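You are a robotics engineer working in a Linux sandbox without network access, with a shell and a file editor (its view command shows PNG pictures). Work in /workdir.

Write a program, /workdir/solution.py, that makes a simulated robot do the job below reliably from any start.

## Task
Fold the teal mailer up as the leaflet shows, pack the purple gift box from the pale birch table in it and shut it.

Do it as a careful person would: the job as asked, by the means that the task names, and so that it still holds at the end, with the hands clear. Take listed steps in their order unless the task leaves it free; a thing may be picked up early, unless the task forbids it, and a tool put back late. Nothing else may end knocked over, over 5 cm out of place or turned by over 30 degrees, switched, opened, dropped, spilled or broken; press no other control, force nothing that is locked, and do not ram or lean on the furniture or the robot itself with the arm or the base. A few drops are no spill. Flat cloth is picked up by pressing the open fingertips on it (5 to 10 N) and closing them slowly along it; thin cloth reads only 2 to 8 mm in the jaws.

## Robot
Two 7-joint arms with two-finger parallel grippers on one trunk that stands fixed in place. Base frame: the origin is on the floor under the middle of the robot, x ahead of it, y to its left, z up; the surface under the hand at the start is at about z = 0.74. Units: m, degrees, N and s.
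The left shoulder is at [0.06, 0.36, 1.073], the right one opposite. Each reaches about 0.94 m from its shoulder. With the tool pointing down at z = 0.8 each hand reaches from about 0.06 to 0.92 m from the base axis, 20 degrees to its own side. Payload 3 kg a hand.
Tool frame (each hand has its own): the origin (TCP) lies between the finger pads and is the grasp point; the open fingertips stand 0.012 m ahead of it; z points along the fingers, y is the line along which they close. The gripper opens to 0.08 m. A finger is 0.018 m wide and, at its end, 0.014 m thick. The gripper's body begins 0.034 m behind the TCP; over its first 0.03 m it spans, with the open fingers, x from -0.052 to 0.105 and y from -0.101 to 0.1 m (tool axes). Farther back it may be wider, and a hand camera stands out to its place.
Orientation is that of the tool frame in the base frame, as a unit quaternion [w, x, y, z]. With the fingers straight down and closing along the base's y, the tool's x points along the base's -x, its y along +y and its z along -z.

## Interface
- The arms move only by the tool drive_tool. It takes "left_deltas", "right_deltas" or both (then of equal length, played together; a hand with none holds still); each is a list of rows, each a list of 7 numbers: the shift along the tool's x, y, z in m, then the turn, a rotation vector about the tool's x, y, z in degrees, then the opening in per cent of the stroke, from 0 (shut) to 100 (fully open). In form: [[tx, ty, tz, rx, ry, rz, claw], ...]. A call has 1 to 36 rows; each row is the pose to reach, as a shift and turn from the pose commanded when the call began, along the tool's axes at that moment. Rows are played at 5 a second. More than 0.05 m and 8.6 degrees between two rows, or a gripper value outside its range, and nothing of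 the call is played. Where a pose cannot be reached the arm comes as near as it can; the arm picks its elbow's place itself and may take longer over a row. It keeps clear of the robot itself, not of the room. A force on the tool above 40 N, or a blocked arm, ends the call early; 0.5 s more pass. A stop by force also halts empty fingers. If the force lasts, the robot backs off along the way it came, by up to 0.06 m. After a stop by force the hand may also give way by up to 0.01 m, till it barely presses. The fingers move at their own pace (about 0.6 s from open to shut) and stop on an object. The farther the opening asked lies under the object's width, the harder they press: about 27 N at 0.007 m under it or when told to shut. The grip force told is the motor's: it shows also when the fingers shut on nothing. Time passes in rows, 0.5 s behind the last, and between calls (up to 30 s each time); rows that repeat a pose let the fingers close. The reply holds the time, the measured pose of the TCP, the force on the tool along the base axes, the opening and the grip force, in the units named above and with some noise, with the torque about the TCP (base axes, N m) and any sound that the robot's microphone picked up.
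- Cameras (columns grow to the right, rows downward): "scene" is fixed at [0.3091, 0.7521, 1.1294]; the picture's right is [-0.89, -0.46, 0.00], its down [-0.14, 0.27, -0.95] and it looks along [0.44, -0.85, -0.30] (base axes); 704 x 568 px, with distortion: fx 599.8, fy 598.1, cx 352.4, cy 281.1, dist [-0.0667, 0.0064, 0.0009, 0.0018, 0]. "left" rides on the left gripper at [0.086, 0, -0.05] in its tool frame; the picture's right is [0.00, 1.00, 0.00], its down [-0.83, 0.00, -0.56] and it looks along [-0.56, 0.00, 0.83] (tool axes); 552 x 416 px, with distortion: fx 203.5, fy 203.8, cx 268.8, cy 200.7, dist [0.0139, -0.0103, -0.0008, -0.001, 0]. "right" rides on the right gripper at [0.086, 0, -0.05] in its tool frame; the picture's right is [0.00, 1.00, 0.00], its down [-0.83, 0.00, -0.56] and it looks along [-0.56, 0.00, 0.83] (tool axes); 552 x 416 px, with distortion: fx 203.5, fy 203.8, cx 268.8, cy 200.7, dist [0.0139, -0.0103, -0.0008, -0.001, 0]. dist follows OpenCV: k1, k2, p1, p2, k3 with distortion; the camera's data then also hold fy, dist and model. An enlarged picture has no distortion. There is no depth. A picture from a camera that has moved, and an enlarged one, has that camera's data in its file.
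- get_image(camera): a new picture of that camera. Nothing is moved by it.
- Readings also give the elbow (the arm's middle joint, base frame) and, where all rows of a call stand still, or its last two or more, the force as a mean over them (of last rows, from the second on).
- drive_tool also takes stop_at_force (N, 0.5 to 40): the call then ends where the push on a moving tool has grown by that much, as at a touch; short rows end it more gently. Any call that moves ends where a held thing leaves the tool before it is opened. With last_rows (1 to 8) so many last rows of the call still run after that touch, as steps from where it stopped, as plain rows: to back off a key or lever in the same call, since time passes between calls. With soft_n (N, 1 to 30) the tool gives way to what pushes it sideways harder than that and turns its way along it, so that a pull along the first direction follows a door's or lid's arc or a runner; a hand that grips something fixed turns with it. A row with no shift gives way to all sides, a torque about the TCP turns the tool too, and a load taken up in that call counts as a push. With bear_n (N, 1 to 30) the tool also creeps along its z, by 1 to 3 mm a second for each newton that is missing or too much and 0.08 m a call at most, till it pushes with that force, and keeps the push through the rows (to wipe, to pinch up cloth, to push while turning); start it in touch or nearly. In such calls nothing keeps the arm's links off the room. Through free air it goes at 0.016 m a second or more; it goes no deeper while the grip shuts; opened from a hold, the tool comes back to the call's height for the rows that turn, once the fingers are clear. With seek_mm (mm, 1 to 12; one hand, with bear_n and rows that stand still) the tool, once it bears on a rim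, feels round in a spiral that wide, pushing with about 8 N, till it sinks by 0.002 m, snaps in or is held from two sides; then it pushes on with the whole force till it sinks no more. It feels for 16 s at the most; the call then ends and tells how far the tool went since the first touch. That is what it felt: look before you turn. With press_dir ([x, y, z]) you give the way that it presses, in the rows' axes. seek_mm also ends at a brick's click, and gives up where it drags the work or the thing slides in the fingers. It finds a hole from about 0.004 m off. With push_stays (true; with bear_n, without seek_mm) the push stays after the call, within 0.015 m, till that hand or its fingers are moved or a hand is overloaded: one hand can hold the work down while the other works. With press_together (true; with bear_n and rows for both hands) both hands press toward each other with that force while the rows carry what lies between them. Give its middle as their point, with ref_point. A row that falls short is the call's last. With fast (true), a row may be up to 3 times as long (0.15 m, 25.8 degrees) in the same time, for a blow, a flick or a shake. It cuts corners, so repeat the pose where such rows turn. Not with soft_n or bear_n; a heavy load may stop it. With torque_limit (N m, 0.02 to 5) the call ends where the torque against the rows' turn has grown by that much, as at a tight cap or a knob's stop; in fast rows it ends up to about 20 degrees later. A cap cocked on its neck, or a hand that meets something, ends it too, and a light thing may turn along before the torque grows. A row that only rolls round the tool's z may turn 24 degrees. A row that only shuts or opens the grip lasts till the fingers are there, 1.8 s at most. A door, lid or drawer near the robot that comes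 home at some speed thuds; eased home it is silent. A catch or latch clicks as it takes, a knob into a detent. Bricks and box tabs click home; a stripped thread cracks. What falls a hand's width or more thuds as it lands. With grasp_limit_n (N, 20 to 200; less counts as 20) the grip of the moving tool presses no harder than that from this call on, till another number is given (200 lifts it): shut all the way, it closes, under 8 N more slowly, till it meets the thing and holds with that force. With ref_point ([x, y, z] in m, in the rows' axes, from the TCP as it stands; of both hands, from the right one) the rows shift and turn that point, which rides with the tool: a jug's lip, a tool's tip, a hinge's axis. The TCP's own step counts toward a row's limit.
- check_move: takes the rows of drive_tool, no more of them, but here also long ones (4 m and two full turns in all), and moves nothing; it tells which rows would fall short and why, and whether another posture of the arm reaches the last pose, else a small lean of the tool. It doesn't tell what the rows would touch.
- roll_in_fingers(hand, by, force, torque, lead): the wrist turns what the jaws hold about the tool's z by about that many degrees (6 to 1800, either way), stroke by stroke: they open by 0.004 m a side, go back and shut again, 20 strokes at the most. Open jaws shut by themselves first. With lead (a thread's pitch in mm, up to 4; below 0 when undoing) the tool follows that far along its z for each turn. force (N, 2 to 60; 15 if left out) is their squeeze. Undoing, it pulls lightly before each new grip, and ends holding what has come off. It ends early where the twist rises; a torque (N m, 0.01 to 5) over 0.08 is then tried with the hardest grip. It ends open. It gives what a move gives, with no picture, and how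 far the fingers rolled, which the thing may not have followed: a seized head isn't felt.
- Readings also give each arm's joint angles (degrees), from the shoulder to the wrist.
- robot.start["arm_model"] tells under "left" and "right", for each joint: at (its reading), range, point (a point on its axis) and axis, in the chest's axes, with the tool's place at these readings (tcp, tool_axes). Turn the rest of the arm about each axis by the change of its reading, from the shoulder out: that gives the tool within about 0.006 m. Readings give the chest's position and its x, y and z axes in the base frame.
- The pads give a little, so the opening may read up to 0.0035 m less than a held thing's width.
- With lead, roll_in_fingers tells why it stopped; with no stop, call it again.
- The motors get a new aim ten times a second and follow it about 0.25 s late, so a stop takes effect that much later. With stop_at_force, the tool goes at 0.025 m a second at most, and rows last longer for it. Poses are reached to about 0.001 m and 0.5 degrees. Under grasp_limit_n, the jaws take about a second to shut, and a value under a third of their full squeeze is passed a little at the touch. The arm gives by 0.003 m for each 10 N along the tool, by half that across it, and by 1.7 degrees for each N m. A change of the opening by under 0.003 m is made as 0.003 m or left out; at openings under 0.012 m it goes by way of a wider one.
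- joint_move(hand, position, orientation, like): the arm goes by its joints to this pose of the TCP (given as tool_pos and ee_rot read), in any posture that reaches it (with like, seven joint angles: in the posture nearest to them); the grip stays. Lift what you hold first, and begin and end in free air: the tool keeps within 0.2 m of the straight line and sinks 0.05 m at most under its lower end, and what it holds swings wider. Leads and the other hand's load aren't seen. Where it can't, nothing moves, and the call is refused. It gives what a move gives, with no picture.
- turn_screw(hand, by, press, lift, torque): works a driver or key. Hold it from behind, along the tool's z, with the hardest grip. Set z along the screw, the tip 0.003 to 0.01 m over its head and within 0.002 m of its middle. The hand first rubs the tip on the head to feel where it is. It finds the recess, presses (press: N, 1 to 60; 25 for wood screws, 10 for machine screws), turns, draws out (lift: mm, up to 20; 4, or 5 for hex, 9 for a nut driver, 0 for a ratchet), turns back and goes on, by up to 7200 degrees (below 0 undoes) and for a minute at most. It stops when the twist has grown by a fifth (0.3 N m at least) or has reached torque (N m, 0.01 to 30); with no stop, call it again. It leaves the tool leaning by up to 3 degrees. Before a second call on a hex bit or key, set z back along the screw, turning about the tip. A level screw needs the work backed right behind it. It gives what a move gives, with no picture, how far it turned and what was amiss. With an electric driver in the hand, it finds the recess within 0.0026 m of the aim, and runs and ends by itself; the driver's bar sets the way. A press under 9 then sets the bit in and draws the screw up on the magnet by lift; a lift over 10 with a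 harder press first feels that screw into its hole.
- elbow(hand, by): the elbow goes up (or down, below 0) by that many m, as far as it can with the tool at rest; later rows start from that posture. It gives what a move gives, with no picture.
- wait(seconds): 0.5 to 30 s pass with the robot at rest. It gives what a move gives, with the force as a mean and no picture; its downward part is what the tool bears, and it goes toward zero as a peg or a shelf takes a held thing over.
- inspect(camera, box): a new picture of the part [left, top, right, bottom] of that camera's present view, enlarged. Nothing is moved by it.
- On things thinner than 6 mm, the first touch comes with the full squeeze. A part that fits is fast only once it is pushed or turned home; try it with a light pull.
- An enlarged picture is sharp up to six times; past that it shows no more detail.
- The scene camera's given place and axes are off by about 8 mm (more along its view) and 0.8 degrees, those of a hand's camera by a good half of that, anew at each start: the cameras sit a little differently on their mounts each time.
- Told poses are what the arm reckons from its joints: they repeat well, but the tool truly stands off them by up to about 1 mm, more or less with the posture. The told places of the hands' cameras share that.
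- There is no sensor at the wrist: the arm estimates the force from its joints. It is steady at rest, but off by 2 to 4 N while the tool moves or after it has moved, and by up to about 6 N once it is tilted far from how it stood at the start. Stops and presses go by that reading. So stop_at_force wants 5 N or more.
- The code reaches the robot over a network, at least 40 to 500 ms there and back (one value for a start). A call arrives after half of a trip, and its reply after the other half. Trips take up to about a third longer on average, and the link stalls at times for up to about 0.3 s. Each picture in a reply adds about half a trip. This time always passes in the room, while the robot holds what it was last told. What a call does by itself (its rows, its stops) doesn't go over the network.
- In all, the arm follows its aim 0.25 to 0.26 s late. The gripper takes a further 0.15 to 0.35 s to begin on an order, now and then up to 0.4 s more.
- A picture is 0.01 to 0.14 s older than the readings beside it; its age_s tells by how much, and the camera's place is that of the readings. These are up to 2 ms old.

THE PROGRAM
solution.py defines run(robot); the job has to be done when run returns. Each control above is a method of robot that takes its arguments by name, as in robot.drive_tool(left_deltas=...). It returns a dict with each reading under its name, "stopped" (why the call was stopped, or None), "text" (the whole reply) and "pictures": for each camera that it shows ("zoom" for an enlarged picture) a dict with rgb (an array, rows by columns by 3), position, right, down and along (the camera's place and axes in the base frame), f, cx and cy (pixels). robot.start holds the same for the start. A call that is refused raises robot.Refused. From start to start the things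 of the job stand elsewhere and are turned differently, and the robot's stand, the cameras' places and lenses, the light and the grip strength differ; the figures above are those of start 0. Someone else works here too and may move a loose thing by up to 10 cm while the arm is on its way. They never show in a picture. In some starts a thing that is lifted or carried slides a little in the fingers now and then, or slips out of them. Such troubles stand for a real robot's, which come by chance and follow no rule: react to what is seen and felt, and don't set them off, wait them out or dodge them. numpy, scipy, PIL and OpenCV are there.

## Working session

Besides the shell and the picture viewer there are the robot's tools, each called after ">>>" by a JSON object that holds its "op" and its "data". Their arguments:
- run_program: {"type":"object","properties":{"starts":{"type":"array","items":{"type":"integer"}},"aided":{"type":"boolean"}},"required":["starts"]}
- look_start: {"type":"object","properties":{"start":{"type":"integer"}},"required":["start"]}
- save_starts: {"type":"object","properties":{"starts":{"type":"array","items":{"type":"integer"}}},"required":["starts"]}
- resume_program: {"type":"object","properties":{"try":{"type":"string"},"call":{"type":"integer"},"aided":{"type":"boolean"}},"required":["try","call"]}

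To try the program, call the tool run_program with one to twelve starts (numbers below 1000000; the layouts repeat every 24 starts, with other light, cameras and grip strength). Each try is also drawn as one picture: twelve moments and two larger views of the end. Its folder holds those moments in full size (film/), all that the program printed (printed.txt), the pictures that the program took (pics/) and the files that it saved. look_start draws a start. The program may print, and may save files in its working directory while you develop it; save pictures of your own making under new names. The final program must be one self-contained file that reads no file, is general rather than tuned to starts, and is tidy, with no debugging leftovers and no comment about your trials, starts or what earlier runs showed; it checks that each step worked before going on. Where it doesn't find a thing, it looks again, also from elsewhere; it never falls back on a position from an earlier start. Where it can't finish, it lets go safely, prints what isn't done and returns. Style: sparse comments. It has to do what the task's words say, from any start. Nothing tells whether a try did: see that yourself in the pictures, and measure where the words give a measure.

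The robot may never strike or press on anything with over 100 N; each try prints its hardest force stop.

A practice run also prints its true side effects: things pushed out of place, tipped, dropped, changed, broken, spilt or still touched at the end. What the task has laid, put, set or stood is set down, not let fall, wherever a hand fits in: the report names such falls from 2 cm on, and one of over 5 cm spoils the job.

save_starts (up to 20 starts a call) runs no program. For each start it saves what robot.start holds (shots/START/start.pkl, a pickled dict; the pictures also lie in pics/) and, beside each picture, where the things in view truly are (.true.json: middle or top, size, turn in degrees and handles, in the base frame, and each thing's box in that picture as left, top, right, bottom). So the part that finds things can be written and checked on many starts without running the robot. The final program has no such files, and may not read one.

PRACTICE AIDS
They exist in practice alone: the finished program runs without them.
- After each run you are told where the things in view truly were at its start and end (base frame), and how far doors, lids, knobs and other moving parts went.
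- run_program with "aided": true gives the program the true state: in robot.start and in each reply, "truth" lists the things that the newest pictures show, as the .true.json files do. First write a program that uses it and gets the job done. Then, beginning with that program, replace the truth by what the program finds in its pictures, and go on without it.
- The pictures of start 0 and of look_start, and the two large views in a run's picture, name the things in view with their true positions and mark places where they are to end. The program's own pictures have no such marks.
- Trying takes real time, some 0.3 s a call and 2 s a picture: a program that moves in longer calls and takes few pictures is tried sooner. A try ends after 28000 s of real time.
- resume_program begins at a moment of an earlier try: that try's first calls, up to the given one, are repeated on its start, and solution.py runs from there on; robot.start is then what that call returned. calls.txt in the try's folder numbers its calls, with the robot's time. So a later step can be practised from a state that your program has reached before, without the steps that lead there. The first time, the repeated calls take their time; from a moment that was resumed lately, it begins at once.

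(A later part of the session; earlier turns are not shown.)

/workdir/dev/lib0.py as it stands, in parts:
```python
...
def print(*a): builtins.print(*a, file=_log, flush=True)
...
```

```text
truly, parts that move: teal mailer right front ear turns from 90 (shut) to 0 (open) degrees: -0 at the start, -8.9 to 142.6 on the way, 89.4 at the end; teal mailer right inner wall turns from 90 (shut) to 0 (open) degrees: -0 at the start, -0 to 105.8 on the way, 91 at the end; teal mailer right wall top turns from 90 (shut) to 0 (open) degrees: -0 at the start, -0.2 to 94.4 on the way, 88.1 at the end; teal mailer right outer wall turns from 90 (shut) to 0 (open) degrees: -0 at the start, -0.1 to 90.6 on the way, 89.4 at the end; teal mailer front wall turns from 90 (shut) to 0 (open) degrees: 0 at the start, 0 to 141.7 on the way, 89.4 at the end; teal mailer right lid wing turns from 90 (shut) to 0 (open) degrees: 0 at the start, -0.1 to 172 on the way, 93 at the end; teal mailer right back ear turns from 90 (shut) to 0 (open) degrees: 0 at the start, 0 to 141.8 on the way, 89.4 at the end; teal mailer tuck flap turns from 90 (shut) to 0 (open) degrees: -0 at the start, -0 to 131.2 on the way, 87.9 at the end
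Done: the mailer is folded, packed and shut.

start 215: the program ran to its end; ended at 762 s after 279 calls; force stops 0; side effects: none; picture: runs/102_start215/film.png
truly, at the start (base frame, m): teal mailer middle [0.681, 0.177, 0.741], turned 11.0 degrees; gift box middle [0.609, -0.098, 0.75], turned 49.0 degrees; teal mailer inside top [0.68, 0.181, 0.742], turned 11.0 degrees; teal mailer lid middle [0.652, 0.319, 0.741], turned to -0.0 degrees (shut 90.0, open 0.0); teal mailer left lid wing middle [0.56, 0.303, 0.741], turned to 0.0 degrees (shut 90.0, open 0.0); teal mailer tuck flap middle [0.639, 0.386, 0.741], turned to -0.0 degrees (shut 90.0, open 0.0); teal mailer back wall middle [0.666, 0.248, 0.741], turned to -0.0 degrees (shut 90.0, open 0.0); teal mailer left back ear middle [0.564, 0.226, 0.741], turned to 0.0 degrees (shut 90.0, open 0.0); gift box middle [0.69, 0.45, 0.75], turned 5.0 degrees; teal mailer right lid wing middle [0.743, 0.34, 0.741], turned to 0.0 degrees (shut 90.0, open 0.0); teal mailer right back ear middle [0.77, 0.268, 0.741], turned to 0.0 degrees (shut 90.0, open 0.0); teal mailer left front ear middle [0.592, 0.086, 0.741], turned to -0.0 degrees (shut 90.0, open 0.0); teal mailer left outer wall middle [0.575, 0.155, 0.741], turned to -0.0 degrees (shut 90.0, open 0.0); teal mailer left wall top middle [0.551, 0.151, 0.741], turned to 0.0 degrees (shut 90.0, open 0.0); teal mailer left inner wall middle [0.528, 0.146, 0.741], turned to 0.0 degrees (shut 90.0, open 0.0); teal mailer right outer wall middle [0.787, 0.198, 0.741], turned to -0.0 degrees (shut 90.0, open 0.0)
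truly, at the end (base frame, m): teal mailer middle [0.585, -0.015, 0.741], turned -83.0 degrees; gift box middle [0.583, -0.017, 0.752], turned 96.0 degrees; teal mailer inside top [0.589, -0.014, 0.742], turned -83.0 degrees; teal mailer right wall top middle [0.595, -0.098, 0.785], turned to 87.1 degrees (shut 90.0, open 0.0); teal mailer left wall top middle [0.575, 0.068, 0.785], turned to 90.2 degrees (shut 90.0, open 0.0); teal mailer right front ear middle [0.565, -0.101, 0.762], turned to 89.4 degrees (shut 90.0, open 0.0); teal mailer right outer wall middle [0.595, -0.1, 0.763], turned to 89.4 degrees (shut 90.0, open 0.0); teal mailer right lid wing middle [0.593, -0.091, 0.767], turned to 94.9 degrees (shut 90.0, open 0.0); teal mailer right inner wall middle [0.594, -0.095, 0.764], turned to 91.9 degrees (shut 90.0, open 0.0); teal mailer left outer wall middle [0.575, 0.071, 0.763], turned to 89.4 degrees (shut 90.0, open 0.0); gift box middle [0.69, -0.23, 0.75], turned 3.0 degrees; teal mailer left inner wall middle [0.576, 0.066, 0.764], turned to 88.9 degrees (shut 90.0, open 0.0); teal mailer left lid wing middle [0.575, 0.058, 0.768], turned to 103.3 degrees (shut 90.0, open 0.0); teal mailer lid middle [0.586, -0.015, 0.783], turned to 91.5 degrees (shut 90.0, open 0.0); teal mailer front wall middle [0.534, -0.021, 0.763], turned to 89.4 degrees (shut 90.0, open 0.0); teal mailer tuck flap middle [0.536, -0.021, 0.762], turned to 87.9 degrees (shut 90.0, open 0.0)
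truly, parts that move: teal mailer lid turns from 90 (shut) to 0 (open) degrees: -0 at the start, -79.6 to 91.5 on the way, 91.5 at the end; teal mailer left lid wing turns from 90 (shut) to 0 (open) degrees: 0 at the start, -11.1 to 172 on the way, 103.3 at the end; teal mailer tuck flap turns from 90 (shut) to 0 (open) degrees: -0 at the start, -0 to 125.2 on the way, 87.9 at the end; teal mailer back wall turns from 90 (shut) to 0 (open) degrees: -0 at the start, -0 to 134.7 on the way, 90.9 at the end; teal mailer left back ear turns from 90 (shut) to 0 (open) degrees: 0 at the start, 0 to 140.5 on the way, 89.4 at the end; teal mailer right lid wing turns from 90 (shut) to 0 (open) degrees: 0 at the start, 0 to 172 on the way, 94.9 at the end; teal mailer right back ear turns from 90 (shut) to 0 (open) degrees: 0 at the start, 0 to 143.1 on the way, 89.4 at the end; teal mailer left front ear turns from 90 (shut) to 0 (open) degrees: -0 at the start, -7.5 to 143.5 on the way, 89.4 at the end
Done: the mailer is folded, packed and shut.

start 216: the program ran to its end; ended at 848 s after 294 calls; force stops 0; side effects: none; picture: runs/102_start216/film.png
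truly, at the start (base frame, m): teal mailer middle [0.604, 0.042, 0.741], turned -89.0 degrees; gift box middle [0.67, -0.192, 0.75], turned -89.0 degrees; teal mailer inside top [0.608, 0.042, 0.742], turned -89.0 degrees; gift box middle [0.69, -0.28, 0.75], turned 3.0 degrees; teal mailer right inner wall middle [0.605, -0.114, 0.741], turned to 0.0 degrees (shut 90.0, open 0.0); teal mailer right wall top middle [0.605, -0.091, 0.741], turned to 0.0 degrees (shut 90.0, open 0.0); gift box middle [0.69, 0.4, 0.75], turned 5.0 degrees; teal mailer left inner wall middle [0.602, 0.198, 0.741], turned to 0.0 degrees (shut 90.0, open 0.0); teal mailer right outer wall middle [0.605, -0.066, 0.741], turned to -0.0 degrees (shut 90.0, open 0.0); teal mailer left wall top middle [0.602, 0.174, 0.741], turned to 0.0 degrees (shut 90.0, open 0.0); teal mailer right front ear middle [0.533, -0.064, 0.741], turned to -0.0 degrees (shut 90.0, open 0.0); teal mailer right back ear middle [0.676, -0.063, 0.741], turned to 0.0 degrees (shut 90.0, open 0.0); teal mailer left outer wall middle [0.603, 0.15, 0.741], turned to -0.0 degrees (shut 90.0, open 0.0); teal mailer left back ear middle [0.674, 0.147, 0.741], turned to 0.0 degrees (shut 90.0, open 0.0); teal mailer left front ear middle [0.531, 0.146, 0.741], turned to -0.0 degrees (shut 90.0, open 0.0); teal mailer right lid wing middle [0.752, -0.05, 0.741], turned to 0.0 degrees (shut 90.0, open 0.0)
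truly, at the end (base frame, m): teal mailer middle [0.583, -0.009, 0.741], turned -85.0 degrees; gift box middle [0.583, -0.01, 0.752], turned -85.0 degrees; teal mailer inside top [0.586, -0.008, 0.742], turned -85.0 degrees; teal mailer right wall top middle [0.59, -0.092, 0.785], turned to 87.4 degrees (shut 90.0, open 0.0); teal mailer left wall top middle [0.575, 0.075, 0.785], turned to 92.0 degrees (shut 90.0, open 0.0); teal mailer right outer wall middle [0.59, -0.094, 0.763], turned to 89.4 degrees (shut 90.0, open 0.0); teal mailer right lid wing middle [0.588, -0.085, 0.767], turned to 94.9 degrees (shut 90.0, open 0.0); teal mailer right inner wall middle [0.59, -0.089, 0.764], turned to 91.6 degrees (shut 90.0, open 0.0); teal mailer left outer wall middle [0.575, 0.077, 0.763], turned to 89.4 degrees (shut 90.0, open 0.0); teal mailer left inner wall middle [0.575, 0.072, 0.764], turned to 87.1 degrees (shut 90.0, open 0.0); teal mailer left lid wing middle [0.574, 0.065, 0.768], turned to 103.2 degrees (shut 90.0, open 0.0); gift box middle [0.69, -0.28, 0.75], turned 3.0 degrees; teal mailer lid middle [0.583, -0.009, 0.783], turned to 91.4 degrees (shut 90.0, open 0.0); teal mailer front wall middle [0.531, -0.014, 0.763], turned to 89.4 degrees (shut 90.0, open 0.0); teal mailer tuck flap middle [0.534, -0.014, 0.762], turned to 88.0 degrees (shut 90.0, open 0.0); gift box middle [0.69, 0.4, 0.75], turned 5.0 degrees
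truly, parts that move: teal mailer right inner wall turns from 90 (shut) to 0 (open) degrees: 0 at the start, 0 to 106.8 on the way, 91.6 at the end; teal mailer right wall top turns from 90 (shut) to 0 (open) degrees: 0 at the start, -0.2 to 95.5 on the way, 87.4 at the end; teal mailer left inner wall turns from 90 (shut) to 0 (open) degrees: 0 at the start, 0 to 108 on the way, 87.1 at the end; teal mailer right outer wall turns from 90 (shut) to 0 (open) degrees: -0 at the start, -0 to 90.5 on the way, 89.4 at the end; teal mailer left wall top turns from 90 (shut) to 0 (open) degrees: 0 at the start, -0.2 to 98.5 on the way, 92 at the end; teal mailer right front ear turns from 90 (shut) to 0 (open) degrees: -0 at the start, -9.2 to 143.4 on the way, 89.4 at the end; teal mailer right back ear turns from 90 (shut) to 0 (open) degrees: 0 at the start, 0 to 143.4 on the way, 89.4 at the end; teal mailer left outer wall turns from 90 (shut) to 0 (open) degrees: -0 at the start, -0.1 to 90.6 on the way, 89.4 at the end
Done: the mailer is folded, packed and shut.

start 217: the program ran to its end; ended at 734 s after 296 calls; force stops 0; side effects: none; picture: runs/102_start217/film.png
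truly, at the start (base frame, m): teal mailer middle [0.751, 0.249, 0.741], turned 45.0 degrees; gift box middle [0.746, -0.054, 0.75], turned -58.0 degrees; teal mailer inside top [0.748, 0.252, 0.742], turned 45.0 degrees; teal mailer left lid wing middle [0.581, 0.289, 0.741], turned to 0.0 degrees (shut 90.0, open 0.0); teal mailer tuck flap middle [0.601, 0.402, 0.741], turned to -0.0 degrees (shut 90.0, open 0.0); teal mailer left back ear middle [0.626, 0.226, 0.741], turned to 0.0 degrees (shut 90.0, open 0.0); teal mailer lid middle [0.65, 0.352, 0.741], turned to -0.0 degrees (shut 90.0, open 0.0); teal mailer back wall middle [0.7, 0.301, 0.741], turned to -0.0 degrees (shut 90.0, open 0.0); teal mailer left wall top middle [0.657, 0.156, 0.741], turned to 0.0 degrees (shut 90.0, open 0.0); teal mailer left inner wall middle [0.64, 0.14, 0.741], turned to 0.0 degrees (shut 90.0, open 0.0); teal mailer left outer wall middle [0.674, 0.173, 0.741], turned to -0.0 degrees (shut 90.0, open 0.0); teal mailer right lid wing middle [0.714, 0.42, 0.741], turned to 0.0 degrees (shut 90.0, open 0.0); gift box middle [0.79, -0.18, 0.75], turned 3.0 degrees; teal mailer right back ear middle [0.776, 0.374, 0.741], turned to 0.0 degrees (shut 90.0, open 0.0); teal mailer left front ear middle [0.726, 0.125, 0.741], turned to -0.0 degrees (shut 90.0, open 0.0); teal mailer front wall middle [0.802, 0.197, 0.741], turned to 0.0 degrees (shut 90.0, open 0.0)
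truly, at the end (base frame, m): teal mailer middle [0.657, -0.012, 0.741], turned -86.0 degrees; gift box middle [0.657, -0.015, 0.752], turned -86.0 degrees; teal mailer inside top [0.661, -0.012, 0.742], turned -86.0 degrees; teal mailer right wall top middle [0.663, -0.096, 0.785], turned to 89.4 degrees (shut 90.0, open 0.0); teal mailer left wall top middle [0.65, 0.071, 0.785], turned to 94.5 degrees (shut 90.0, open 0.0); teal mailer right outer wall middle [0.663, -0.098, 0.763], turned to 89.4 degrees (shut 90.0, open 0.0); teal mailer right lid wing middle [0.661, -0.089, 0.767], turned to 94.0 degrees (shut 90.0, open 0.0); teal mailer right inner wall middle [0.663, -0.093, 0.764], turned to 89.7 degrees (shut 90.0, open 0.0); teal mailer left outer wall middle [0.65, 0.073, 0.763], turned to 89.4 degrees (shut 90.0, open 0.0); teal mailer left inner wall middle [0.651, 0.068, 0.763], turned to 84.5 degrees (shut 90.0, open 0.0); teal mailer left lid wing middle [0.65, 0.061, 0.768], turned to 103.4 degrees (shut 90.0, open 0.0); gift box middle [0.79, -0.18, 0.75], turned 3.0 degrees; teal mailer lid middle [0.657, -0.012, 0.783], turned to 91.5 degrees (shut 90.0, open 0.0); teal mailer front wall middle [0.606, -0.016, 0.763], turned to 89.4 degrees (shut 90.0, open 0.0); teal mailer tuck flap middle [0.608, -0.016, 0.762], turned to 87.9 degrees (shut 90.0, open 0.0); teal mailer back wall middle [0.707, -0.009, 0.763], turned to 90.9 degrees (shut 90.0, open 0.0)
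truly, parts that move: teal mailer left lid wing turns from 90 (shut) to 0 (open) degrees: 0 at the start, -13.6 to 172 on the way, 103.4 at the end; teal mailer tuck flap turns from 90 (shut) to 0 (open) degrees: -0 at the start, -0 to 127.6 on the way, 87.9 at the end; teal mailer left back ear turns from 90 (shut) to 0 (open) degrees: 0 at the start, -1 to 146 on the way, 89.4 at the end; teal mailer lid turns from 90 (shut) to 0 (open) degrees: -0 at the start, -79.5 to 91.5 on the way, 91.5 at the end; teal mailer back wall turns from 90 (shut) to 0 (open) degrees: -0 at the start, -0 to 137.7 on the way, 90.9 at the end; teal mailer left wall top turns from 90 (shut) to 0 (open) degrees: 0 at the start, -0.2 to 100.3 on the way, 94.5 at the end; teal mailer left inner wall turns from 90 (shut) to 0 (open) degrees: 0 at the start, 0 to 103.9 on the way, 84.5 at the end; teal mailer left outer wall turns from 90 (shut) to 0 (open) degrees: -0 at the start, -0 to 90.6 on the way, 89.4 at the end
Done: the mailer is folded, packed and shut.

start 218: the program ran to its end; ended at 738 s after 296 calls; force stops 0; side effects: none; picture: runs/102_start218/film.png
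truly, at the start (base frame, m): teal mailer middle [0.643, 0.185, 0.741], turned -90.0 degrees; gift box middle [0.714, -0.098, 0.75], turned -50.0 degrees; teal mailer inside top [0.647, 0.185, 0.742], turned -90.0 degrees; teal mailer left front ear middle [0.571, 0.29, 0.741], turned to -0.0 degrees (shut 90.0, open 0.0); gift box middle [0.69, -0.23, 0.75], turned 3.0 degrees; teal mailer left inner wall middle [0.643, 0.341, 0.741], turned to 0.0 degrees (shut 90.0, open 0.0); teal mailer left wall top middle [0.643, 0.318, 0.741], turned to 0.0 degrees (shut 90.0, open 0.0); teal mailer left outer wall middle [0.643, 0.293, 0.741], turned to -0.0 degrees (shut 90.0, open 0.0); teal mailer front wall middle [0.57, 0.185, 0.741], turned to 0.0 degrees (shut 90.0, open 0.0); gift box middle [0.69, 0.45, 0.75], turned 5.0 degrees; teal mailer right inner wall middle [0.643, 0.029, 0.741], turned to 0.0 degrees (shut 90.0, open 0.0); teal mailer left back ear middle [0.714, 0.291, 0.741], turned to 0.0 degrees (shut 90.0, open 0.0); teal mailer right wall top middle [0.643, 0.053, 0.741], turned to 0.0 degrees (shut 90.0, open 0.0); teal mailer right front ear middle [0.572, 0.08, 0.741], turned to -0.0 degrees (shut 90.0, open 0.0); teal mailer back wall middle [0.716, 0.185, 0.741], turned to -0.0 degrees (shut 90.0, open 0.0); teal mailer right outer wall middle [0.643, 0.077, 0.741], turned to -0.0 degrees (shut 90.0, open 0.0)
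truly, at the end (base frame, m): teal mailer middle [0.583, -0.01, 0.741], turned -84.0 degrees; gift box middle [0.583, -0.012, 0.752], turned -85.0 degrees; teal mailer inside top [0.587, -0.01, 0.742], turned -84.0 degrees; teal mailer right wall top middle [0.592, -0.094, 0.785], turned to 88.2 degrees (shut 90.0, open 0.0); teal mailer left wall top middle [0.575, 0.073, 0.785], turned to 89.5 degrees (shut 90.0, open 0.0); teal mailer right outer wall middle [0.592, -0.096, 0.763], turned to 89.4 degrees (shut 90.0, open 0.0); teal mailer right lid wing middle [0.59, -0.086, 0.767], turned to 94.6 degrees (shut 90.0, open 0.0); teal mailer right inner wall middle [0.591, -0.091, 0.764], turned to 90.9 degrees (shut 90.0, open 0.0); teal mailer left outer wall middle [0.575, 0.075, 0.763], turned to 89.4 degrees (shut 90.0, open 0.0); teal mailer left inner wall middle [0.575, 0.07, 0.764], turned to 89.6 degrees (shut 90.0, open 0.0); teal mailer left lid wing middle [0.575, 0.063, 0.768], turned to 103.4 degrees (shut 90.0, open 0.0); gift box middle [0.69, -0.23, 0.75], turned 3.0 degrees; teal mailer lid middle [0.584, -0.01, 0.783], turned to 91.4 degrees (shut 90.0, open 0.0); teal mailer front wall middle [0.532, -0.016, 0.763], turned to 89.4 degrees (shut 90.0, open 0.0); teal mailer tuck flap middle [0.534, -0.015, 0.762], turned to 88.0 degrees (shut 90.0, open 0.0); teal mailer back wall middle [0.634, -0.005, 0.763], turned to 91.0 degrees (shut 90.0, open 0.0)
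truly, parts that move: teal mailer left front ear turns from 90 (shut) to 0 (open) degrees: -0 at the start, -7.9 to 142.7 on the way, 89.4 at the end; teal mailer left inner wall turns from 90 (shut) to 0 (open) degrees: 0 at the start, 0 to 102.3 on the way, 89.6 at the end; teal mailer left wall top turns from 90 (shut) to 0 (open) degrees: 0 at the start, -0.2 to 99.2 on the way, 89.5 at the end; teal mailer left outer wall turns from 90 (shut) to 0 (open) degrees: -0 at the start, -0.1 to 90.6 on the way, 89.4 at the end; teal mailer front wall turns from 90 (shut) to 0 (open) degrees: 0 at the start, 0 to 141.3 on the way, 89.4 at the end; teal mailer right inner wall turns from 90 (shut) to 0 (open) degrees: 0 at the start, 0 to 105.9 on the way, 90.9 at the end; teal mailer left back ear turns from 90 (shut) to 0 (open) degrees: 0 at the start, -0.2 to 143.2 on the way, 89.4 at the end; teal mailer right wall top turns from 90 (shut) to 0 (open) degrees: 0 at the start, -0.2 to 97.8 on the way, 88.2 at the end
Done: the mailer is folded, packed and shut.

start 219: the program ran to its end; ended at 767 s after 295 calls; force stops 0; side effects: none; picture: runs/102_start219/film.png
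truly, at the start (base frame, m): teal mailer middle [0.704, 0.171, 0.741], turned 41.0 degrees; gift box middle [0.688, -0.11, 0.75], turned 160.0 degrees; teal mailer inside top [0.701, 0.174, 0.742], turned 41.0 degrees; teal mailer tuck flap middle [0.565, 0.333, 0.741], turned to -0.0 degrees (shut 90.0, open 0.0); teal mailer left lid wing middle [0.537, 0.222, 0.741], turned to 0.0 degrees (shut 90.0, open 0.0); teal mailer lid middle [0.609, 0.281, 0.741], turned to -0.0 degrees (shut 90.0, open 0.0); gift box middle [0.74, -0.28, 0.75], turned 3.0 degrees; teal mailer left front ear middle [0.671, 0.048, 0.741], turned to -0.0 degrees (shut 90.0, open 0.0); teal mailer left back ear middle [0.578, 0.157, 0.741], turned to 0.0 degrees (shut 90.0, open 0.0); teal mailer back wall middle [0.656, 0.226, 0.741], turned to -0.0 degrees (shut 90.0, open 0.0); teal mailer right lid wing middle [0.678, 0.344, 0.741], turned to 0.0 degrees (shut 90.0, open 0.0); teal mailer left inner wall middle [0.585, 0.069, 0.741], turned to 0.0 degrees (shut 90.0, open 0.0); teal mailer left wall top middle [0.603, 0.085, 0.741], turned to 0.0 degrees (shut 90.0, open 0.0); teal mailer left outer wall middle [0.622, 0.101, 0.741], turned to -0.0 degrees (shut 90.0, open 0.0); teal mailer front wall middle [0.751, 0.116, 0.741], turned to 0.0 degrees (shut 90.0, open 0.0); teal mailer right back ear middle [0.737, 0.294, 0.741], turned to 0.0 degrees (shut 90.0, open 0.0)
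truly, at the end (base frame, m): teal mailer middle [0.634, -0.012, 0.741], turned -85.0 degrees; gift box middle [0.635, -0.012, 0.752], turned 95.0 degrees; teal mailer inside top [0.638, -0.011, 0.742], turned -85.0 degrees; teal mailer right wall top middle [0.642, -0.095, 0.785], turned to 87.5 degrees (shut 90.0, open 0.0); teal mailer left wall top middle [0.627, 0.072, 0.785], turned to 93.1 degrees (shut 90.0, open 0.0); teal mailer right outer wall middle [0.642, -0.097, 0.763], turned to 89.4 degrees (shut 90.0, open 0.0); teal mailer right lid wing middle [0.64, -0.088, 0.767], turned to 94.2 degrees (shut 90.0, open 0.0); teal mailer right inner wall middle [0.642, -0.092, 0.764], turned to 91.5 degrees (shut 90.0, open 0.0); teal mailer left outer wall middle [0.627, 0.074, 0.763], turned to 89.4 degrees (shut 90.0, open 0.0); teal mailer left inner wall middle [0.627, 0.069, 0.763], turned to 85.9 degrees (shut 90.0, open 0.0); teal mailer left lid wing middle [0.627, 0.062, 0.768], turned to 103.4 degrees (shut 90.0, open 0.0); gift box middle [0.74, -0.28, 0.75], turned 3.0 degrees; teal mailer lid middle [0.635, -0.012, 0.783], turned to 91.5 degrees (shut 90.0, open 0.0); teal mailer front wall middle [0.583, -0.016, 0.763], turned to 89.4 degrees (shut 90.0, open 0.0); teal mailer tuck flap middle [0.586, -0.016, 0.762], turned to 87.9 degrees (shut 90.0, open 0.0); gift box middle [0.74, 0.4, 0.75], turned 5.0 degrees
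truly, parts that move: teal mailer tuck flap turns from 90 (shut) to 0 (open) degrees: -0 at the start, -0 to 124.3 on the way, 87.9 at the end; teal mailer left lid wing turns from 90 (shut) to 0 (open) degrees: 0 at the start, -8.9 to 172 on the way, 103.4 at the end; teal mailer lid turns from 90 (shut) to 0 (open) degrees: -0 at the start, -79.1 to 91.5 on the way, 91.5 at the end; teal mailer left front ear turns from 90 (shut) to 0 (open) degrees: -0 at the start, -6 to 143.3 on the way, 89.4 at the end; teal mailer left back ear turns from 90 (shut) to 0 (open) degrees: 0 at the start, -1.2 to 144.3 on the way, 89.4 at the end; teal mailer back wall turns from 90 (shut) to 0 (open) degrees: -0 at the start, -0 to 137.8 on the way, 90.9 at the end; teal mailer right lid wing turns from 90 (shut) to 0 (open) degrees: 0 at the start, -0.2 to 172 on the way, 94.2 at the end; teal mailer left inner wall turns from 90 (shut) to 0 (open) degrees: 0 at the start, 0 to 106 on the way, 85.9 at the end
Done: the mailer is folded, packed and shut.

start 220: the program ran to its end; ended at 739 s after 287 calls; force stops 0; side effects: none; picture: runs/102_start220/film.png
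truly, at the start (base frame, m): teal mailer middle [0.682, 0.096, 0.741], turned -35.0 degrees; gift box middle [0.699, -0.107, 0.75], turned -55.0 degrees; teal mailer inside top [0.684, 0.1, 0.742], turned -35.0 degrees; gift box middle [0.69, -0.28, 0.75], turned 3.0 degrees; teal mailer left inner wall middle [0.553, 0.185, 0.741], turned to 0.0 degrees (shut 90.0, open 0.0); teal mailer left back ear middle [0.636, 0.215, 0.741], turned to 0.0 degrees (shut 90.0, open 0.0); teal mailer left wall top middle [0.573, 0.171, 0.741], turned to 0.0 degrees (shut 90.0, open 0.0); teal mailer right front ear middle [0.728, -0.022, 0.741], turned to -0.0 degrees (shut 90.0, open 0.0); teal mailer left lid wing middle [0.689, 0.271, 0.741], turned to 0.0 degrees (shut 90.0, open 0.0); teal mailer left outer wall middle [0.593, 0.158, 0.741], turned to -0.0 degrees (shut 90.0, open 0.0); gift box middle [0.69, 0.4, 0.75], turned 5.0 degrees; teal mailer front wall middle [0.641, 0.036, 0.741], turned to 0.0 degrees (shut 90.0, open 0.0); teal mailer left front ear middle [0.555, 0.097, 0.741], turned to -0.0 degrees (shut 90.0, open 0.0); teal mailer back wall middle [0.723, 0.156, 0.741], turned to -0.0 degrees (shut 90.0, open 0.0); teal mailer lid middle [0.764, 0.216, 0.741], turned to -0.0 degrees (shut 90.0, open 0.0); teal mailer right outer wall middle [0.771, 0.035, 0.741], turned to -0.0 degrees (shut 90.0, open 0.0)
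truly, at the end (base frame, m): teal mailer middle [0.579, -0.013, 0.741], turned -85.0 degrees; gift box middle [0.579, -0.014, 0.752], turned -85.0 degrees; teal mailer inside top [0.583, -0.012, 0.742], turned -85.0 degrees; teal mailer right wall top middle [0.586, -0.096, 0.785], turned to 89.2 degrees (shut 90.0, open 0.0); teal mailer left wall top middle [0.571, 0.071, 0.785], turned to 89.4 degrees (shut 90.0, open 0.0); teal mailer right outer wall middle [0.587, -0.098, 0.763], turned to 89.4 degrees (shut 90.0, open 0.0); teal mailer right lid wing middle [0.584, -0.089, 0.767], turned to 94.2 degrees (shut 90.0, open 0.0); teal mailer right inner wall middle [0.586, -0.093, 0.764], turned to 89.9 degrees (shut 90.0, open 0.0); teal mailer left outer wall middle [0.571, 0.073, 0.763], turned to 89.4 degrees (shut 90.0, open 0.0); teal mailer left inner wall middle [0.571, 0.068, 0.764], turned to 89.7 degrees (shut 90.0, open 0.0); teal mailer left lid wing middle [0.57, 0.061, 0.768], turned to 103.4 degrees (shut 90.0, open 0.0); gift box middle [0.69, -0.28, 0.75], turned 3.0 degrees; teal mailer lid middle [0.579, -0.013, 0.783], turned to 91.4 degrees (shut 90.0, open 0.0); teal mailer front wall middle [0.528, -0.017, 0.763], turned to 89.4 degrees (shut 90.0, open 0.0); teal mailer tuck flap middle [0.53, -0.017, 0.762], turned to 87.9 degrees (shut 90.0, open 0.0); gift box middle [0.69, 0.4, 0.75], turned 5.0 degrees
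truly, parts that move: teal mailer left inner wall turns from 90 (shut) to 0 (open) degrees: 0 at the start, 0 to 105.7 on the way, 89.7 at the end; teal mailer left back ear turns from 90 (shut) to 0 (open) degrees: 0 at the start, 0 to 141.5 on the way, 89.4 at the end; teal mailer left wall top turns from 90 (shut) to 0 (open) degrees: 0 at the start, -0.2 to 100.4 on the way, 89.4 at the end; teal mailer right front ear turns from 90 (shut) to 0 (open) degrees: -0 at the start, -9.8 to 142.8 on the way, 89.4 at the end; teal mailer left lid wing turns from 90 (shut) to 0 (open) degrees: 0 at the start, -10.1 to 172 on the way, 103.4 at the end; teal mailer left outer wall turns from 90 (shut) to 0 (open) degrees: -0 at the start, -0 to 90.6 on the way, 89.4 at the end; teal mailer front wall turns from 90 (shut) to 0 (open) degrees: 0 at the start, 0 to 142 on the way, 89.4 at the end; teal mailer left front ear turns from 90 (shut) to 0 (open) degrees: -0 at the start, -9.8 to 143.7 on the way, 89.4 at the end
Done: the mailer is folded, packed and shut.

start 221: the program ran to its end; ended at 744 s after 295 calls; force stops 0; side effects: none; picture: runs/102_start221/film.png
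truly, at the start (base frame, m): teal mailer middle [0.633, 0.043, 0.741], turned -97.0 degrees; gift box middle [0.748, -0.186, 0.75], turned 98.0 degrees; teal mailer inside top [0.637, 0.043, 0.742], turned -97.0 degrees; teal mailer left front ear middle [0.576, 0.157, 0.741], turned to -0.0 degrees (shut 90.0, open 0.0); teal mailer left inner wall middle [0.654, 0.198, 0.741], turned to 0.0 degrees (shut 90.0, open 0.0); teal mailer left wall top middle [0.65, 0.174, 0.741], turned to 0.0 degrees (shut 90.0, open 0.0); teal mailer front wall middle [0.561, 0.053, 0.741], turned to 0.0 degrees (shut 90.0, open 0.0); teal mailer left outer wall middle [0.647, 0.15, 0.741], turned to -0.0 degrees (shut 90.0, open 0.0); teal mailer right inner wall middle [0.613, -0.111, 0.741], turned to 0.0 degrees (shut 90.0, open 0.0); teal mailer right front ear middle [0.549, -0.052, 0.741], turned to -0.0 degrees (shut 90.0, open 0.0); teal mailer right wall top middle [0.616, -0.088, 0.741], turned to 0.0 degrees (shut 90.0, open 0.0); teal mailer right outer wall middle [0.619, -0.064, 0.741], turned to -0.0 degrees (shut 90.0, open 0.0); gift box middle [0.69, 0.35, 0.75], turned 5.0 degrees; teal mailer left back ear middle [0.718, 0.138, 0.741], turned to 0.0 degrees (shut 90.0, open 0.0); gift box middle [0.69, -0.33, 0.75], turned 3.0 degrees; teal mailer right back ear middle [0.69, -0.07, 0.741], turned to 0.0 degrees (shut 90.0, open 0.0)
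truly, at the end (base frame, m): teal mailer middle [0.589, -0.011, 0.741], turned -86.0 degrees; gift box middle [0.589, -0.012, 0.752], turned 94.0 degrees; teal mailer inside top [0.593, -0.01, 0.742], turned -86.0 degrees; teal mailer right wall top middle [0.595, -0.094, 0.785], turned to 89.3 degrees (shut 90.0, open 0.0); teal mailer left wall top middle [0.583, 0.073, 0.785], turned to 88.8 degrees (shut 90.0, open 0.0); teal mailer right outer wall middle [0.595, -0.097, 0.763], turned to 89.4 degrees (shut 90.0, open 0.0); teal mailer right lid wing middle [0.593, -0.087, 0.767], turned to 93.3 degrees (shut 90.0, open 0.0); teal mailer right inner wall middle [0.595, -0.091, 0.764], turned to 89.7 degrees (shut 90.0, open 0.0); teal mailer left outer wall middle [0.582, 0.075, 0.763], turned to 89.4 degrees (shut 90.0, open 0.0); teal mailer left inner wall middle [0.583, 0.07, 0.764], turned to 90.2 degrees (shut 90.0, open 0.0); teal mailer left lid wing middle [0.582, 0.063, 0.768], turned to 103.3 degrees (shut 90.0, open 0.0); gift box middle [0.69, -0.33, 0.75], turned 3.0 degrees; gift box middle [0.69, 0.35, 0.75], turned 5.0 degrees; teal mailer lid middle [0.589, -0.011, 0.783], turned to 91.4 degrees (shut 90.0, open 0.0); teal mailer front wall middle [0.538, -0.015, 0.763], turned to 89.4 degrees (shut 90.0, open 0.0); teal mailer tuck flap middle [0.54, -0.015, 0.762], turned to 87.9 degrees (shut 90.0, open 0.0)
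truly, parts that move: teal mailer left front ear turns from 90 (shut) to 0 (open) degrees: -0 at the start, -8.4 to 142.5 on the way, 89.4 at the end; teal mailer left inner wall turns from 90 (shut) to 0 (open) degrees: 0 at the start, 0 to 106.3 on the way, 90.2 at the end; teal mailer left wall top turns from 90 (shut) to 0 (open) degrees: 0 at the start, -0.2 to 101.7 on the way, 88.8 at the end; teal mailer front wall turns from 90 (shut) to 0 (open) degrees: 0 at the start, 0 to 141.5 on the way, 89.4 at the end; teal mailer left outer wall turns from 90 (shut) to 0 (open) degrees: -0 at the start, -0.1 to 90.6 on the way, 89.4 at the end; teal mailer right inner wall turns from 90 (shut) to 0 (open) degrees: 0 at the start, 0 to 104.8 on the way, 89.7 at the end; teal mailer right front ear turns from 90 (shut) to 0 (open) degrees: -0 at the start, -8.4 to 142.9 on the way, 89.4 at the end; teal mailer right wall top turns from 90 (shut) to 0 (open) degrees: 0 at the start, -0.2 to 96.4 on the way, 89.3 at the end
Done: the mailer is folded, packed and shut.

start 222: the program ran to its end; ended at 711 s after 283 calls; force stops 0; side effects: none; picture: runs/102_start222/film.png
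truly, at the start (base frame, m): teal mailer middle [0.649, 0.255, 0.741], turned 0.0 degrees; gift box middle [0.568, -0.061, 0.75], turned -17.0 degrees; teal mailer inside top [0.649, 0.259, 0.742], turned 0.0 degrees; teal mailer left lid wing middle [0.557, 0.403, 0.741], turned to 0.0 degrees (shut 90.0, open 0.0); teal mailer left back ear middle [0.545, 0.327, 0.741], turned to 0.0 degrees (shut 90.0, open 0.0); teal mailer left inner wall middle [0.493, 0.256, 0.741], turned to -0.0 degrees (shut 90.0, open 0.0); teal mailer left wall top middle [0.517, 0.255, 0.741], turned to -0.0 degrees (shut 90.0, open 0.0); teal mailer left outer wall middle [0.541, 0.255, 0.741], turned to -0.0 degrees (shut 90.0, open 0.0); teal mailer lid middle [0.65, 0.4, 0.741], turned to -0.0 degrees (shut 90.0, open 0.0); teal mailer back wall middle [0.65, 0.328, 0.741], turned to -0.0 degrees (shut 90.0, open 0.0); teal mailer tuck flap middle [0.65, 0.469, 0.741], turned to -0.0 degrees (shut 90.0, open 0.0); teal mailer left front ear middle [0.544, 0.184, 0.741], turned to -0.0 degrees (shut 90.0, open 0.0); gift box middle [0.69, 0.55, 0.75], turned 5.0 degrees; teal mailer front wall middle [0.649, 0.182, 0.741], turned to 0.0 degrees (shut 90.0, open 0.0); teal mailer right lid wing middle [0.743, 0.402, 0.741], turned to 0.0 degrees (shut 90.0, open 0.0); gift box middle [0.69, -0.13, 0.75], turned 3.0 degrees
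truly, at the end (base frame, m): teal mailer middle [0.582, 0.013, 0.741], turned -85.0 degrees; gift box middle [0.584, 0.011, 0.752], turned -85.0 degrees; teal mailer inside top [0.586, 0.014, 0.742], turned -85.0 degrees; teal mailer right wall top middle [0.59, -0.07, 0.785], turned to 89.5 degrees (shut 90.0, open 0.0); teal mailer left wall top middle [0.575, 0.097, 0.785], turned to 89.1 degrees (shut 90.0, open 0.0); teal mailer right outer wall middle [0.59, -0.072, 0.763], turned to 89.4 degrees (shut 90.0, open 0.0); teal mailer right lid wing middle [0.588, -0.063, 0.767], turned to 93.9 degrees (shut 90.0, open 0.0); teal mailer right inner wall middle [0.59, -0.067, 0.764], turned to 89.5 degrees (shut 90.0, open 0.0); teal mailer left outer wall middle [0.574, 0.099, 0.763], turned to 89.4 degrees (shut 90.0, open 0.0); teal mailer left inner wall middle [0.575, 0.094, 0.764], turned to 90.0 degrees (shut 90.0, open 0.0); teal mailer left lid wing middle [0.574, 0.087, 0.768], turned to 103.4 degrees (shut 90.0, open 0.0); gift box middle [0.69, -0.13, 0.75], turned 3.0 degrees; teal mailer lid middle [0.583, 0.013, 0.783], turned to 91.4 degrees (shut 90.0, open 0.0); teal mailer front wall middle [0.531, 0.009, 0.763], turned to 89.4 degrees (shut 90.0, open 0.0); teal mailer tuck flap middle [0.533, 0.009, 0.762], turned to 88.0 degrees (shut 90.0, open 0.0); teal mailer back wall middle [0.633, 0.018, 0.763], turned to 90.9 degrees (shut 90.0, open 0.0)
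truly, parts that move: teal mailer left lid wing turns from 90 (shut) to 0 (open) degrees: 0 at the start, -12.9 to 172 on the way, 103.4 at the end; teal mailer left back ear turns from 90 (shut) to 0 (open) degrees: 0 at the start, 0 to 142.9 on the way, 89.4 at the end; teal mailer left inner wall turns from 90 (shut) to 0 (open) degrees: -0 at the start, -0 to 104.2 on the way, 90 at the end; teal mailer left wall top turns from 90 (shut) to 0 (open) degrees: -0 at the start, -0.2 to 98.5 on the way, 89.1 at the end; teal mailer left outer wall turns from 90 (shut) to 0 (open) degrees: -0 at the start, -0 to 90.6 on the way, 89.4 at the end; teal mailer lid turns from 90 (shut) to 0 (open) degrees: -0 at the start, -79.9 to 91.5 on the way, 91.4 at the end; teal mailer back wall turns from 90 (shut) to 0 (open) degrees: -0 at the start, -0 to 137 on the way, 90.9 at the end; teal mailer tuck flap turns from 90 (shut) to 0 (open) degrees: -0 at the start, -0 to 128.5 on the way, 88 at the end
Done: the mailer is folded, packed and shut.

start 223: the program ran to its end; ended at 707 s after 279 calls; force stops 0; side effects: none; picture: runs/102_start223/film.png
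truly, at the start (base frame, m): teal mailer middle [0.675, 0.104, 0.741], turned -57.0 degrees; gift box middle [0.599, -0.23, 0.75], turned -176.0 degrees; teal mailer inside top [0.678, 0.106, 0.742], turned -57.0 degrees; teal mailer left back ear middle [0.677, 0.231, 0.741], turned to 0.0 degrees (shut 90.0, open 0.0); teal mailer left wall top middle [0.602, 0.214, 0.741], turned to 0.0 degrees (shut 90.0, open 0.0); teal mailer left inner wall middle [0.589, 0.234, 0.741], turned to 0.0 degrees (shut 90.0, open 0.0); teal mailer left outer wall middle [0.616, 0.194, 0.741], turned to -0.0 degrees (shut 90.0, open 0.0); teal mailer left lid wing middle [0.747, 0.263, 0.741], turned to 0.0 degrees (shut 90.0, open 0.0); gift box middle [0.74, 0.35, 0.75], turned 5.0 degrees; teal mailer left front ear middle [0.558, 0.152, 0.741], turned to -0.0 degrees (shut 90.0, open 0.0); teal mailer back wall middle [0.736, 0.144, 0.741], turned to -0.0 degrees (shut 90.0, open 0.0); teal mailer lid middle [0.796, 0.183, 0.741], turned to -0.0 degrees (shut 90.0, open 0.0); teal mailer front wall middle [0.614, 0.064, 0.741], turned to 0.0 degrees (shut 90.0, open 0.0); teal mailer tuck flap middle [0.854, 0.221, 0.741], turned to -0.0 degrees (shut 90.0, open 0.0); teal mailer right back ear middle [0.792, 0.055, 0.741], turned to 0.0 degrees (shut 90.0, open 0.0); teal mailer right lid wing middle [0.849, 0.107, 0.741], turned to 0.0 degrees (shut 90.0, open 0.0)
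truly, at the end (base frame, m): teal mailer middle [0.63, -0.018, 0.741], turned -87.0 degrees; gift box middle [0.63, -0.019, 0.752], turned -87.0 degrees; teal mailer inside top [0.634, -0.017, 0.742], turned -87.0 degrees; teal mailer right wall top middle [0.635, -0.101, 0.785], turned to 89.4 degrees (shut 90.0, open 0.0); teal mailer right outer wall middle [0.635, -0.104, 0.763], turned to 89.4 degrees (shut 90.0, open 0.0); teal mailer left wall top middle [0.625, 0.066, 0.785], turned to 88.0 degrees (shut 90.0, open 0.0); teal mailer right lid wing middle [0.633, -0.094, 0.767], turned to 93.4 degrees (shut 90.0, open 0.0); teal mailer right inner wall middle [0.634, -0.098, 0.764], turned to 89.6 degrees (shut 90.0, open 0.0); teal mailer left outer wall middle [0.625, 0.068, 0.763], turned to 89.4 degrees (shut 90.0, open 0.0); teal mailer left inner wall middle [0.625, 0.063, 0.764], turned to 91.0 degrees (shut 90.0, open 0.0); teal mailer left lid wing middle [0.624, 0.056, 0.768], turned to 103.2 degrees (shut 90.0, open 0.0); gift box middle [0.74, -0.33, 0.75], turned 3.0 degrees; gift box middle [0.74, 0.35, 0.75], turned 5.0 degrees; teal mailer lid middle [0.63, -0.018, 0.783], turned to 91.1 degrees (shut 90.0, open 0.0); teal mailer front wall middle [0.579, -0.021, 0.763], turned to 89.3 degrees (shut 90.0, open 0.0); teal mailer tuck flap middle [0.581, -0.021, 0.762], turned to 88.3 degrees (shut 90.0, open 0.0)
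truly, parts that move: teal mailer left back ear turns from 90 (shut) to 0 (open) degrees: 0 at the start, 0 to 142.6 on the way, 89.4 at the end; teal mailer left wall top turns from 90 (shut) to 0 (open) degrees: 0 at the start, -0.2 to 99.2 on the way, 88 at the end; teal mailer left inner wall turns from 90 (shut) to 0 (open) degrees: 0 at the start, 0 to 105.7 on the way, 91 at the end; teal mailer left outer wall turns from 90 (shut) to 0 (open) degrees: -0 at the start, -0 to 90.5 on the way, 89.4 at the end; teal mailer left lid wing turns from 90 (shut) to 0 (open) degrees: 0 at the start, -11.5 to 172 on the way, 103.2 at the end; teal mailer left front ear turns from 90 (shut) to 0 (open) degrees: -0 at the start, -10 to 140.5 on the way, 89.4 at the end; teal mailer back wall turns from 90 (shut) to 0 (open) degrees: -0 at the start, -0.1 to 135.5 on the way, 91.2 at the end; teal mailer lid turns from 90 (shut) to 0 (open) degrees: -0 at the start, -79.9 to 91.2 on the way, 91.1 at the end
Done: the mailer is folded, packed and shut.
```

```bash
cd /workdir && cmp solution.py runs/102_start223/solution.py && cmp solution.py runs/101_start200/solution.py && echo "same file as tested"; grep -n -E "open\(|truth|pickle|imwrite|\.save\(|import " solution.py; grep -n "#" solution.py; cat runs/10[12]_start*/printed.txt | sort | uniq -c; python3 - <<'E'
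from PIL import Image
import glob
ims=[]
for s in range(212,224):
    f=sorted(glob.glob(f'runs/102_start{s}/pics/*.png'))[-1]
    ims.append(Image.open(f).convert('RGB').resize((414,312)))
m=Image.new('RGB',(414*4,312*3))
for i,im in enumerate(ims): m.paste(im,(414*(i%4),312*(i//4)))
m.save('dev/m102.png')
E
ls -t dev/*leaf* *leaf* 2>/dev/null; grep -rl -i "zoom" runs/00[1-4]*/calls.txt 2>/dev/null | head; ls runs | head -8; ls runs/001*/pics runs/002*/pics 2>/dev/null | head -30
```

```text
same file as tested
6:import re
7:from contextlib import suppress
8:from functools import partial
10:import cv2
11:import numpy as np
12:from scipy.spatial.transform import Rotation
221:# The blank: each panel has its parent, a point and the direction of its crease, and its flat outline.
440:        # Card that is seen edge-on shows its brown flutes.
586:# Hand poses, in the mailer's frame.
742:    # Looking
839:    # Common moves
896:    # Moving things about
1055:    # Folding
1118:            # Dragging the other two ears together pulls the front and back walls upright.
1144:            # A wall that is not fast falls open at a light pull, which the pictures will show.
1251:        # While the lid leans back, only its very edge is pushed, so that the palm stays above the tuck flap.
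     24 Done: the mailer is folded, packed and shut.
      1 Setback while trying to pack the gift box: stopped in row 7 (right hand): the held thing left the tool; the commanded pose is now the measured one
      1 Setback while trying to put the gift box aside: stopped in row 15 (right hand): the held thing left the tool; the commanded pose is now the measured one
      1 Setback while trying to put the gift box aside: stopped in row 18 (right hand): the held thing left the tool; the commanded pose is now the measured one
003_start0
004_start0
005_start0
006_start0
007_start0
008_start0
009_start0
010_start0
```

View /workdir/dev/m102.png

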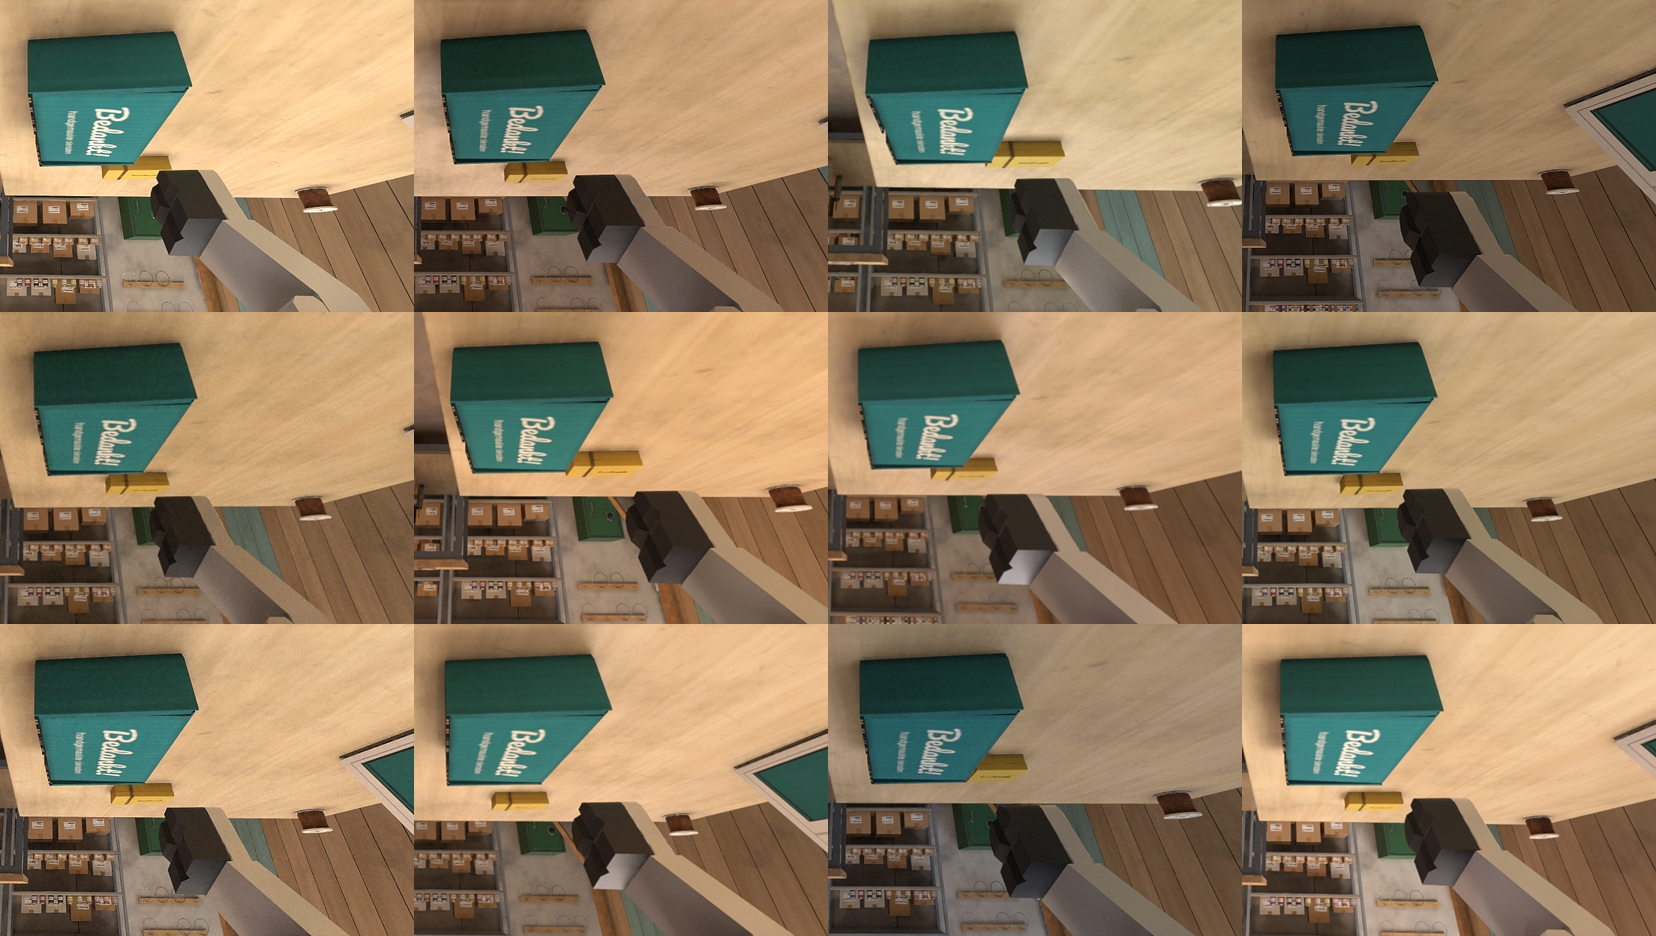

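```bash
cd /workdir && ls runs/003_start0/pics runs/004_start0/pics | head -30; ls; python3 - <<'E'
from PIL import Image
im=Image.open('runs/102_start223/film/00_0s.png').convert('RGB'); print(im.size)
E
```

```text
runs/003_start0/pics:
001_zoom.png
build.sh
dev
mk.sh
pics
runs
shots
solution.py
src
start0
tmp
(640, 400)ls: cannot access 'runs/004_start0/pics': No such file or directory
```

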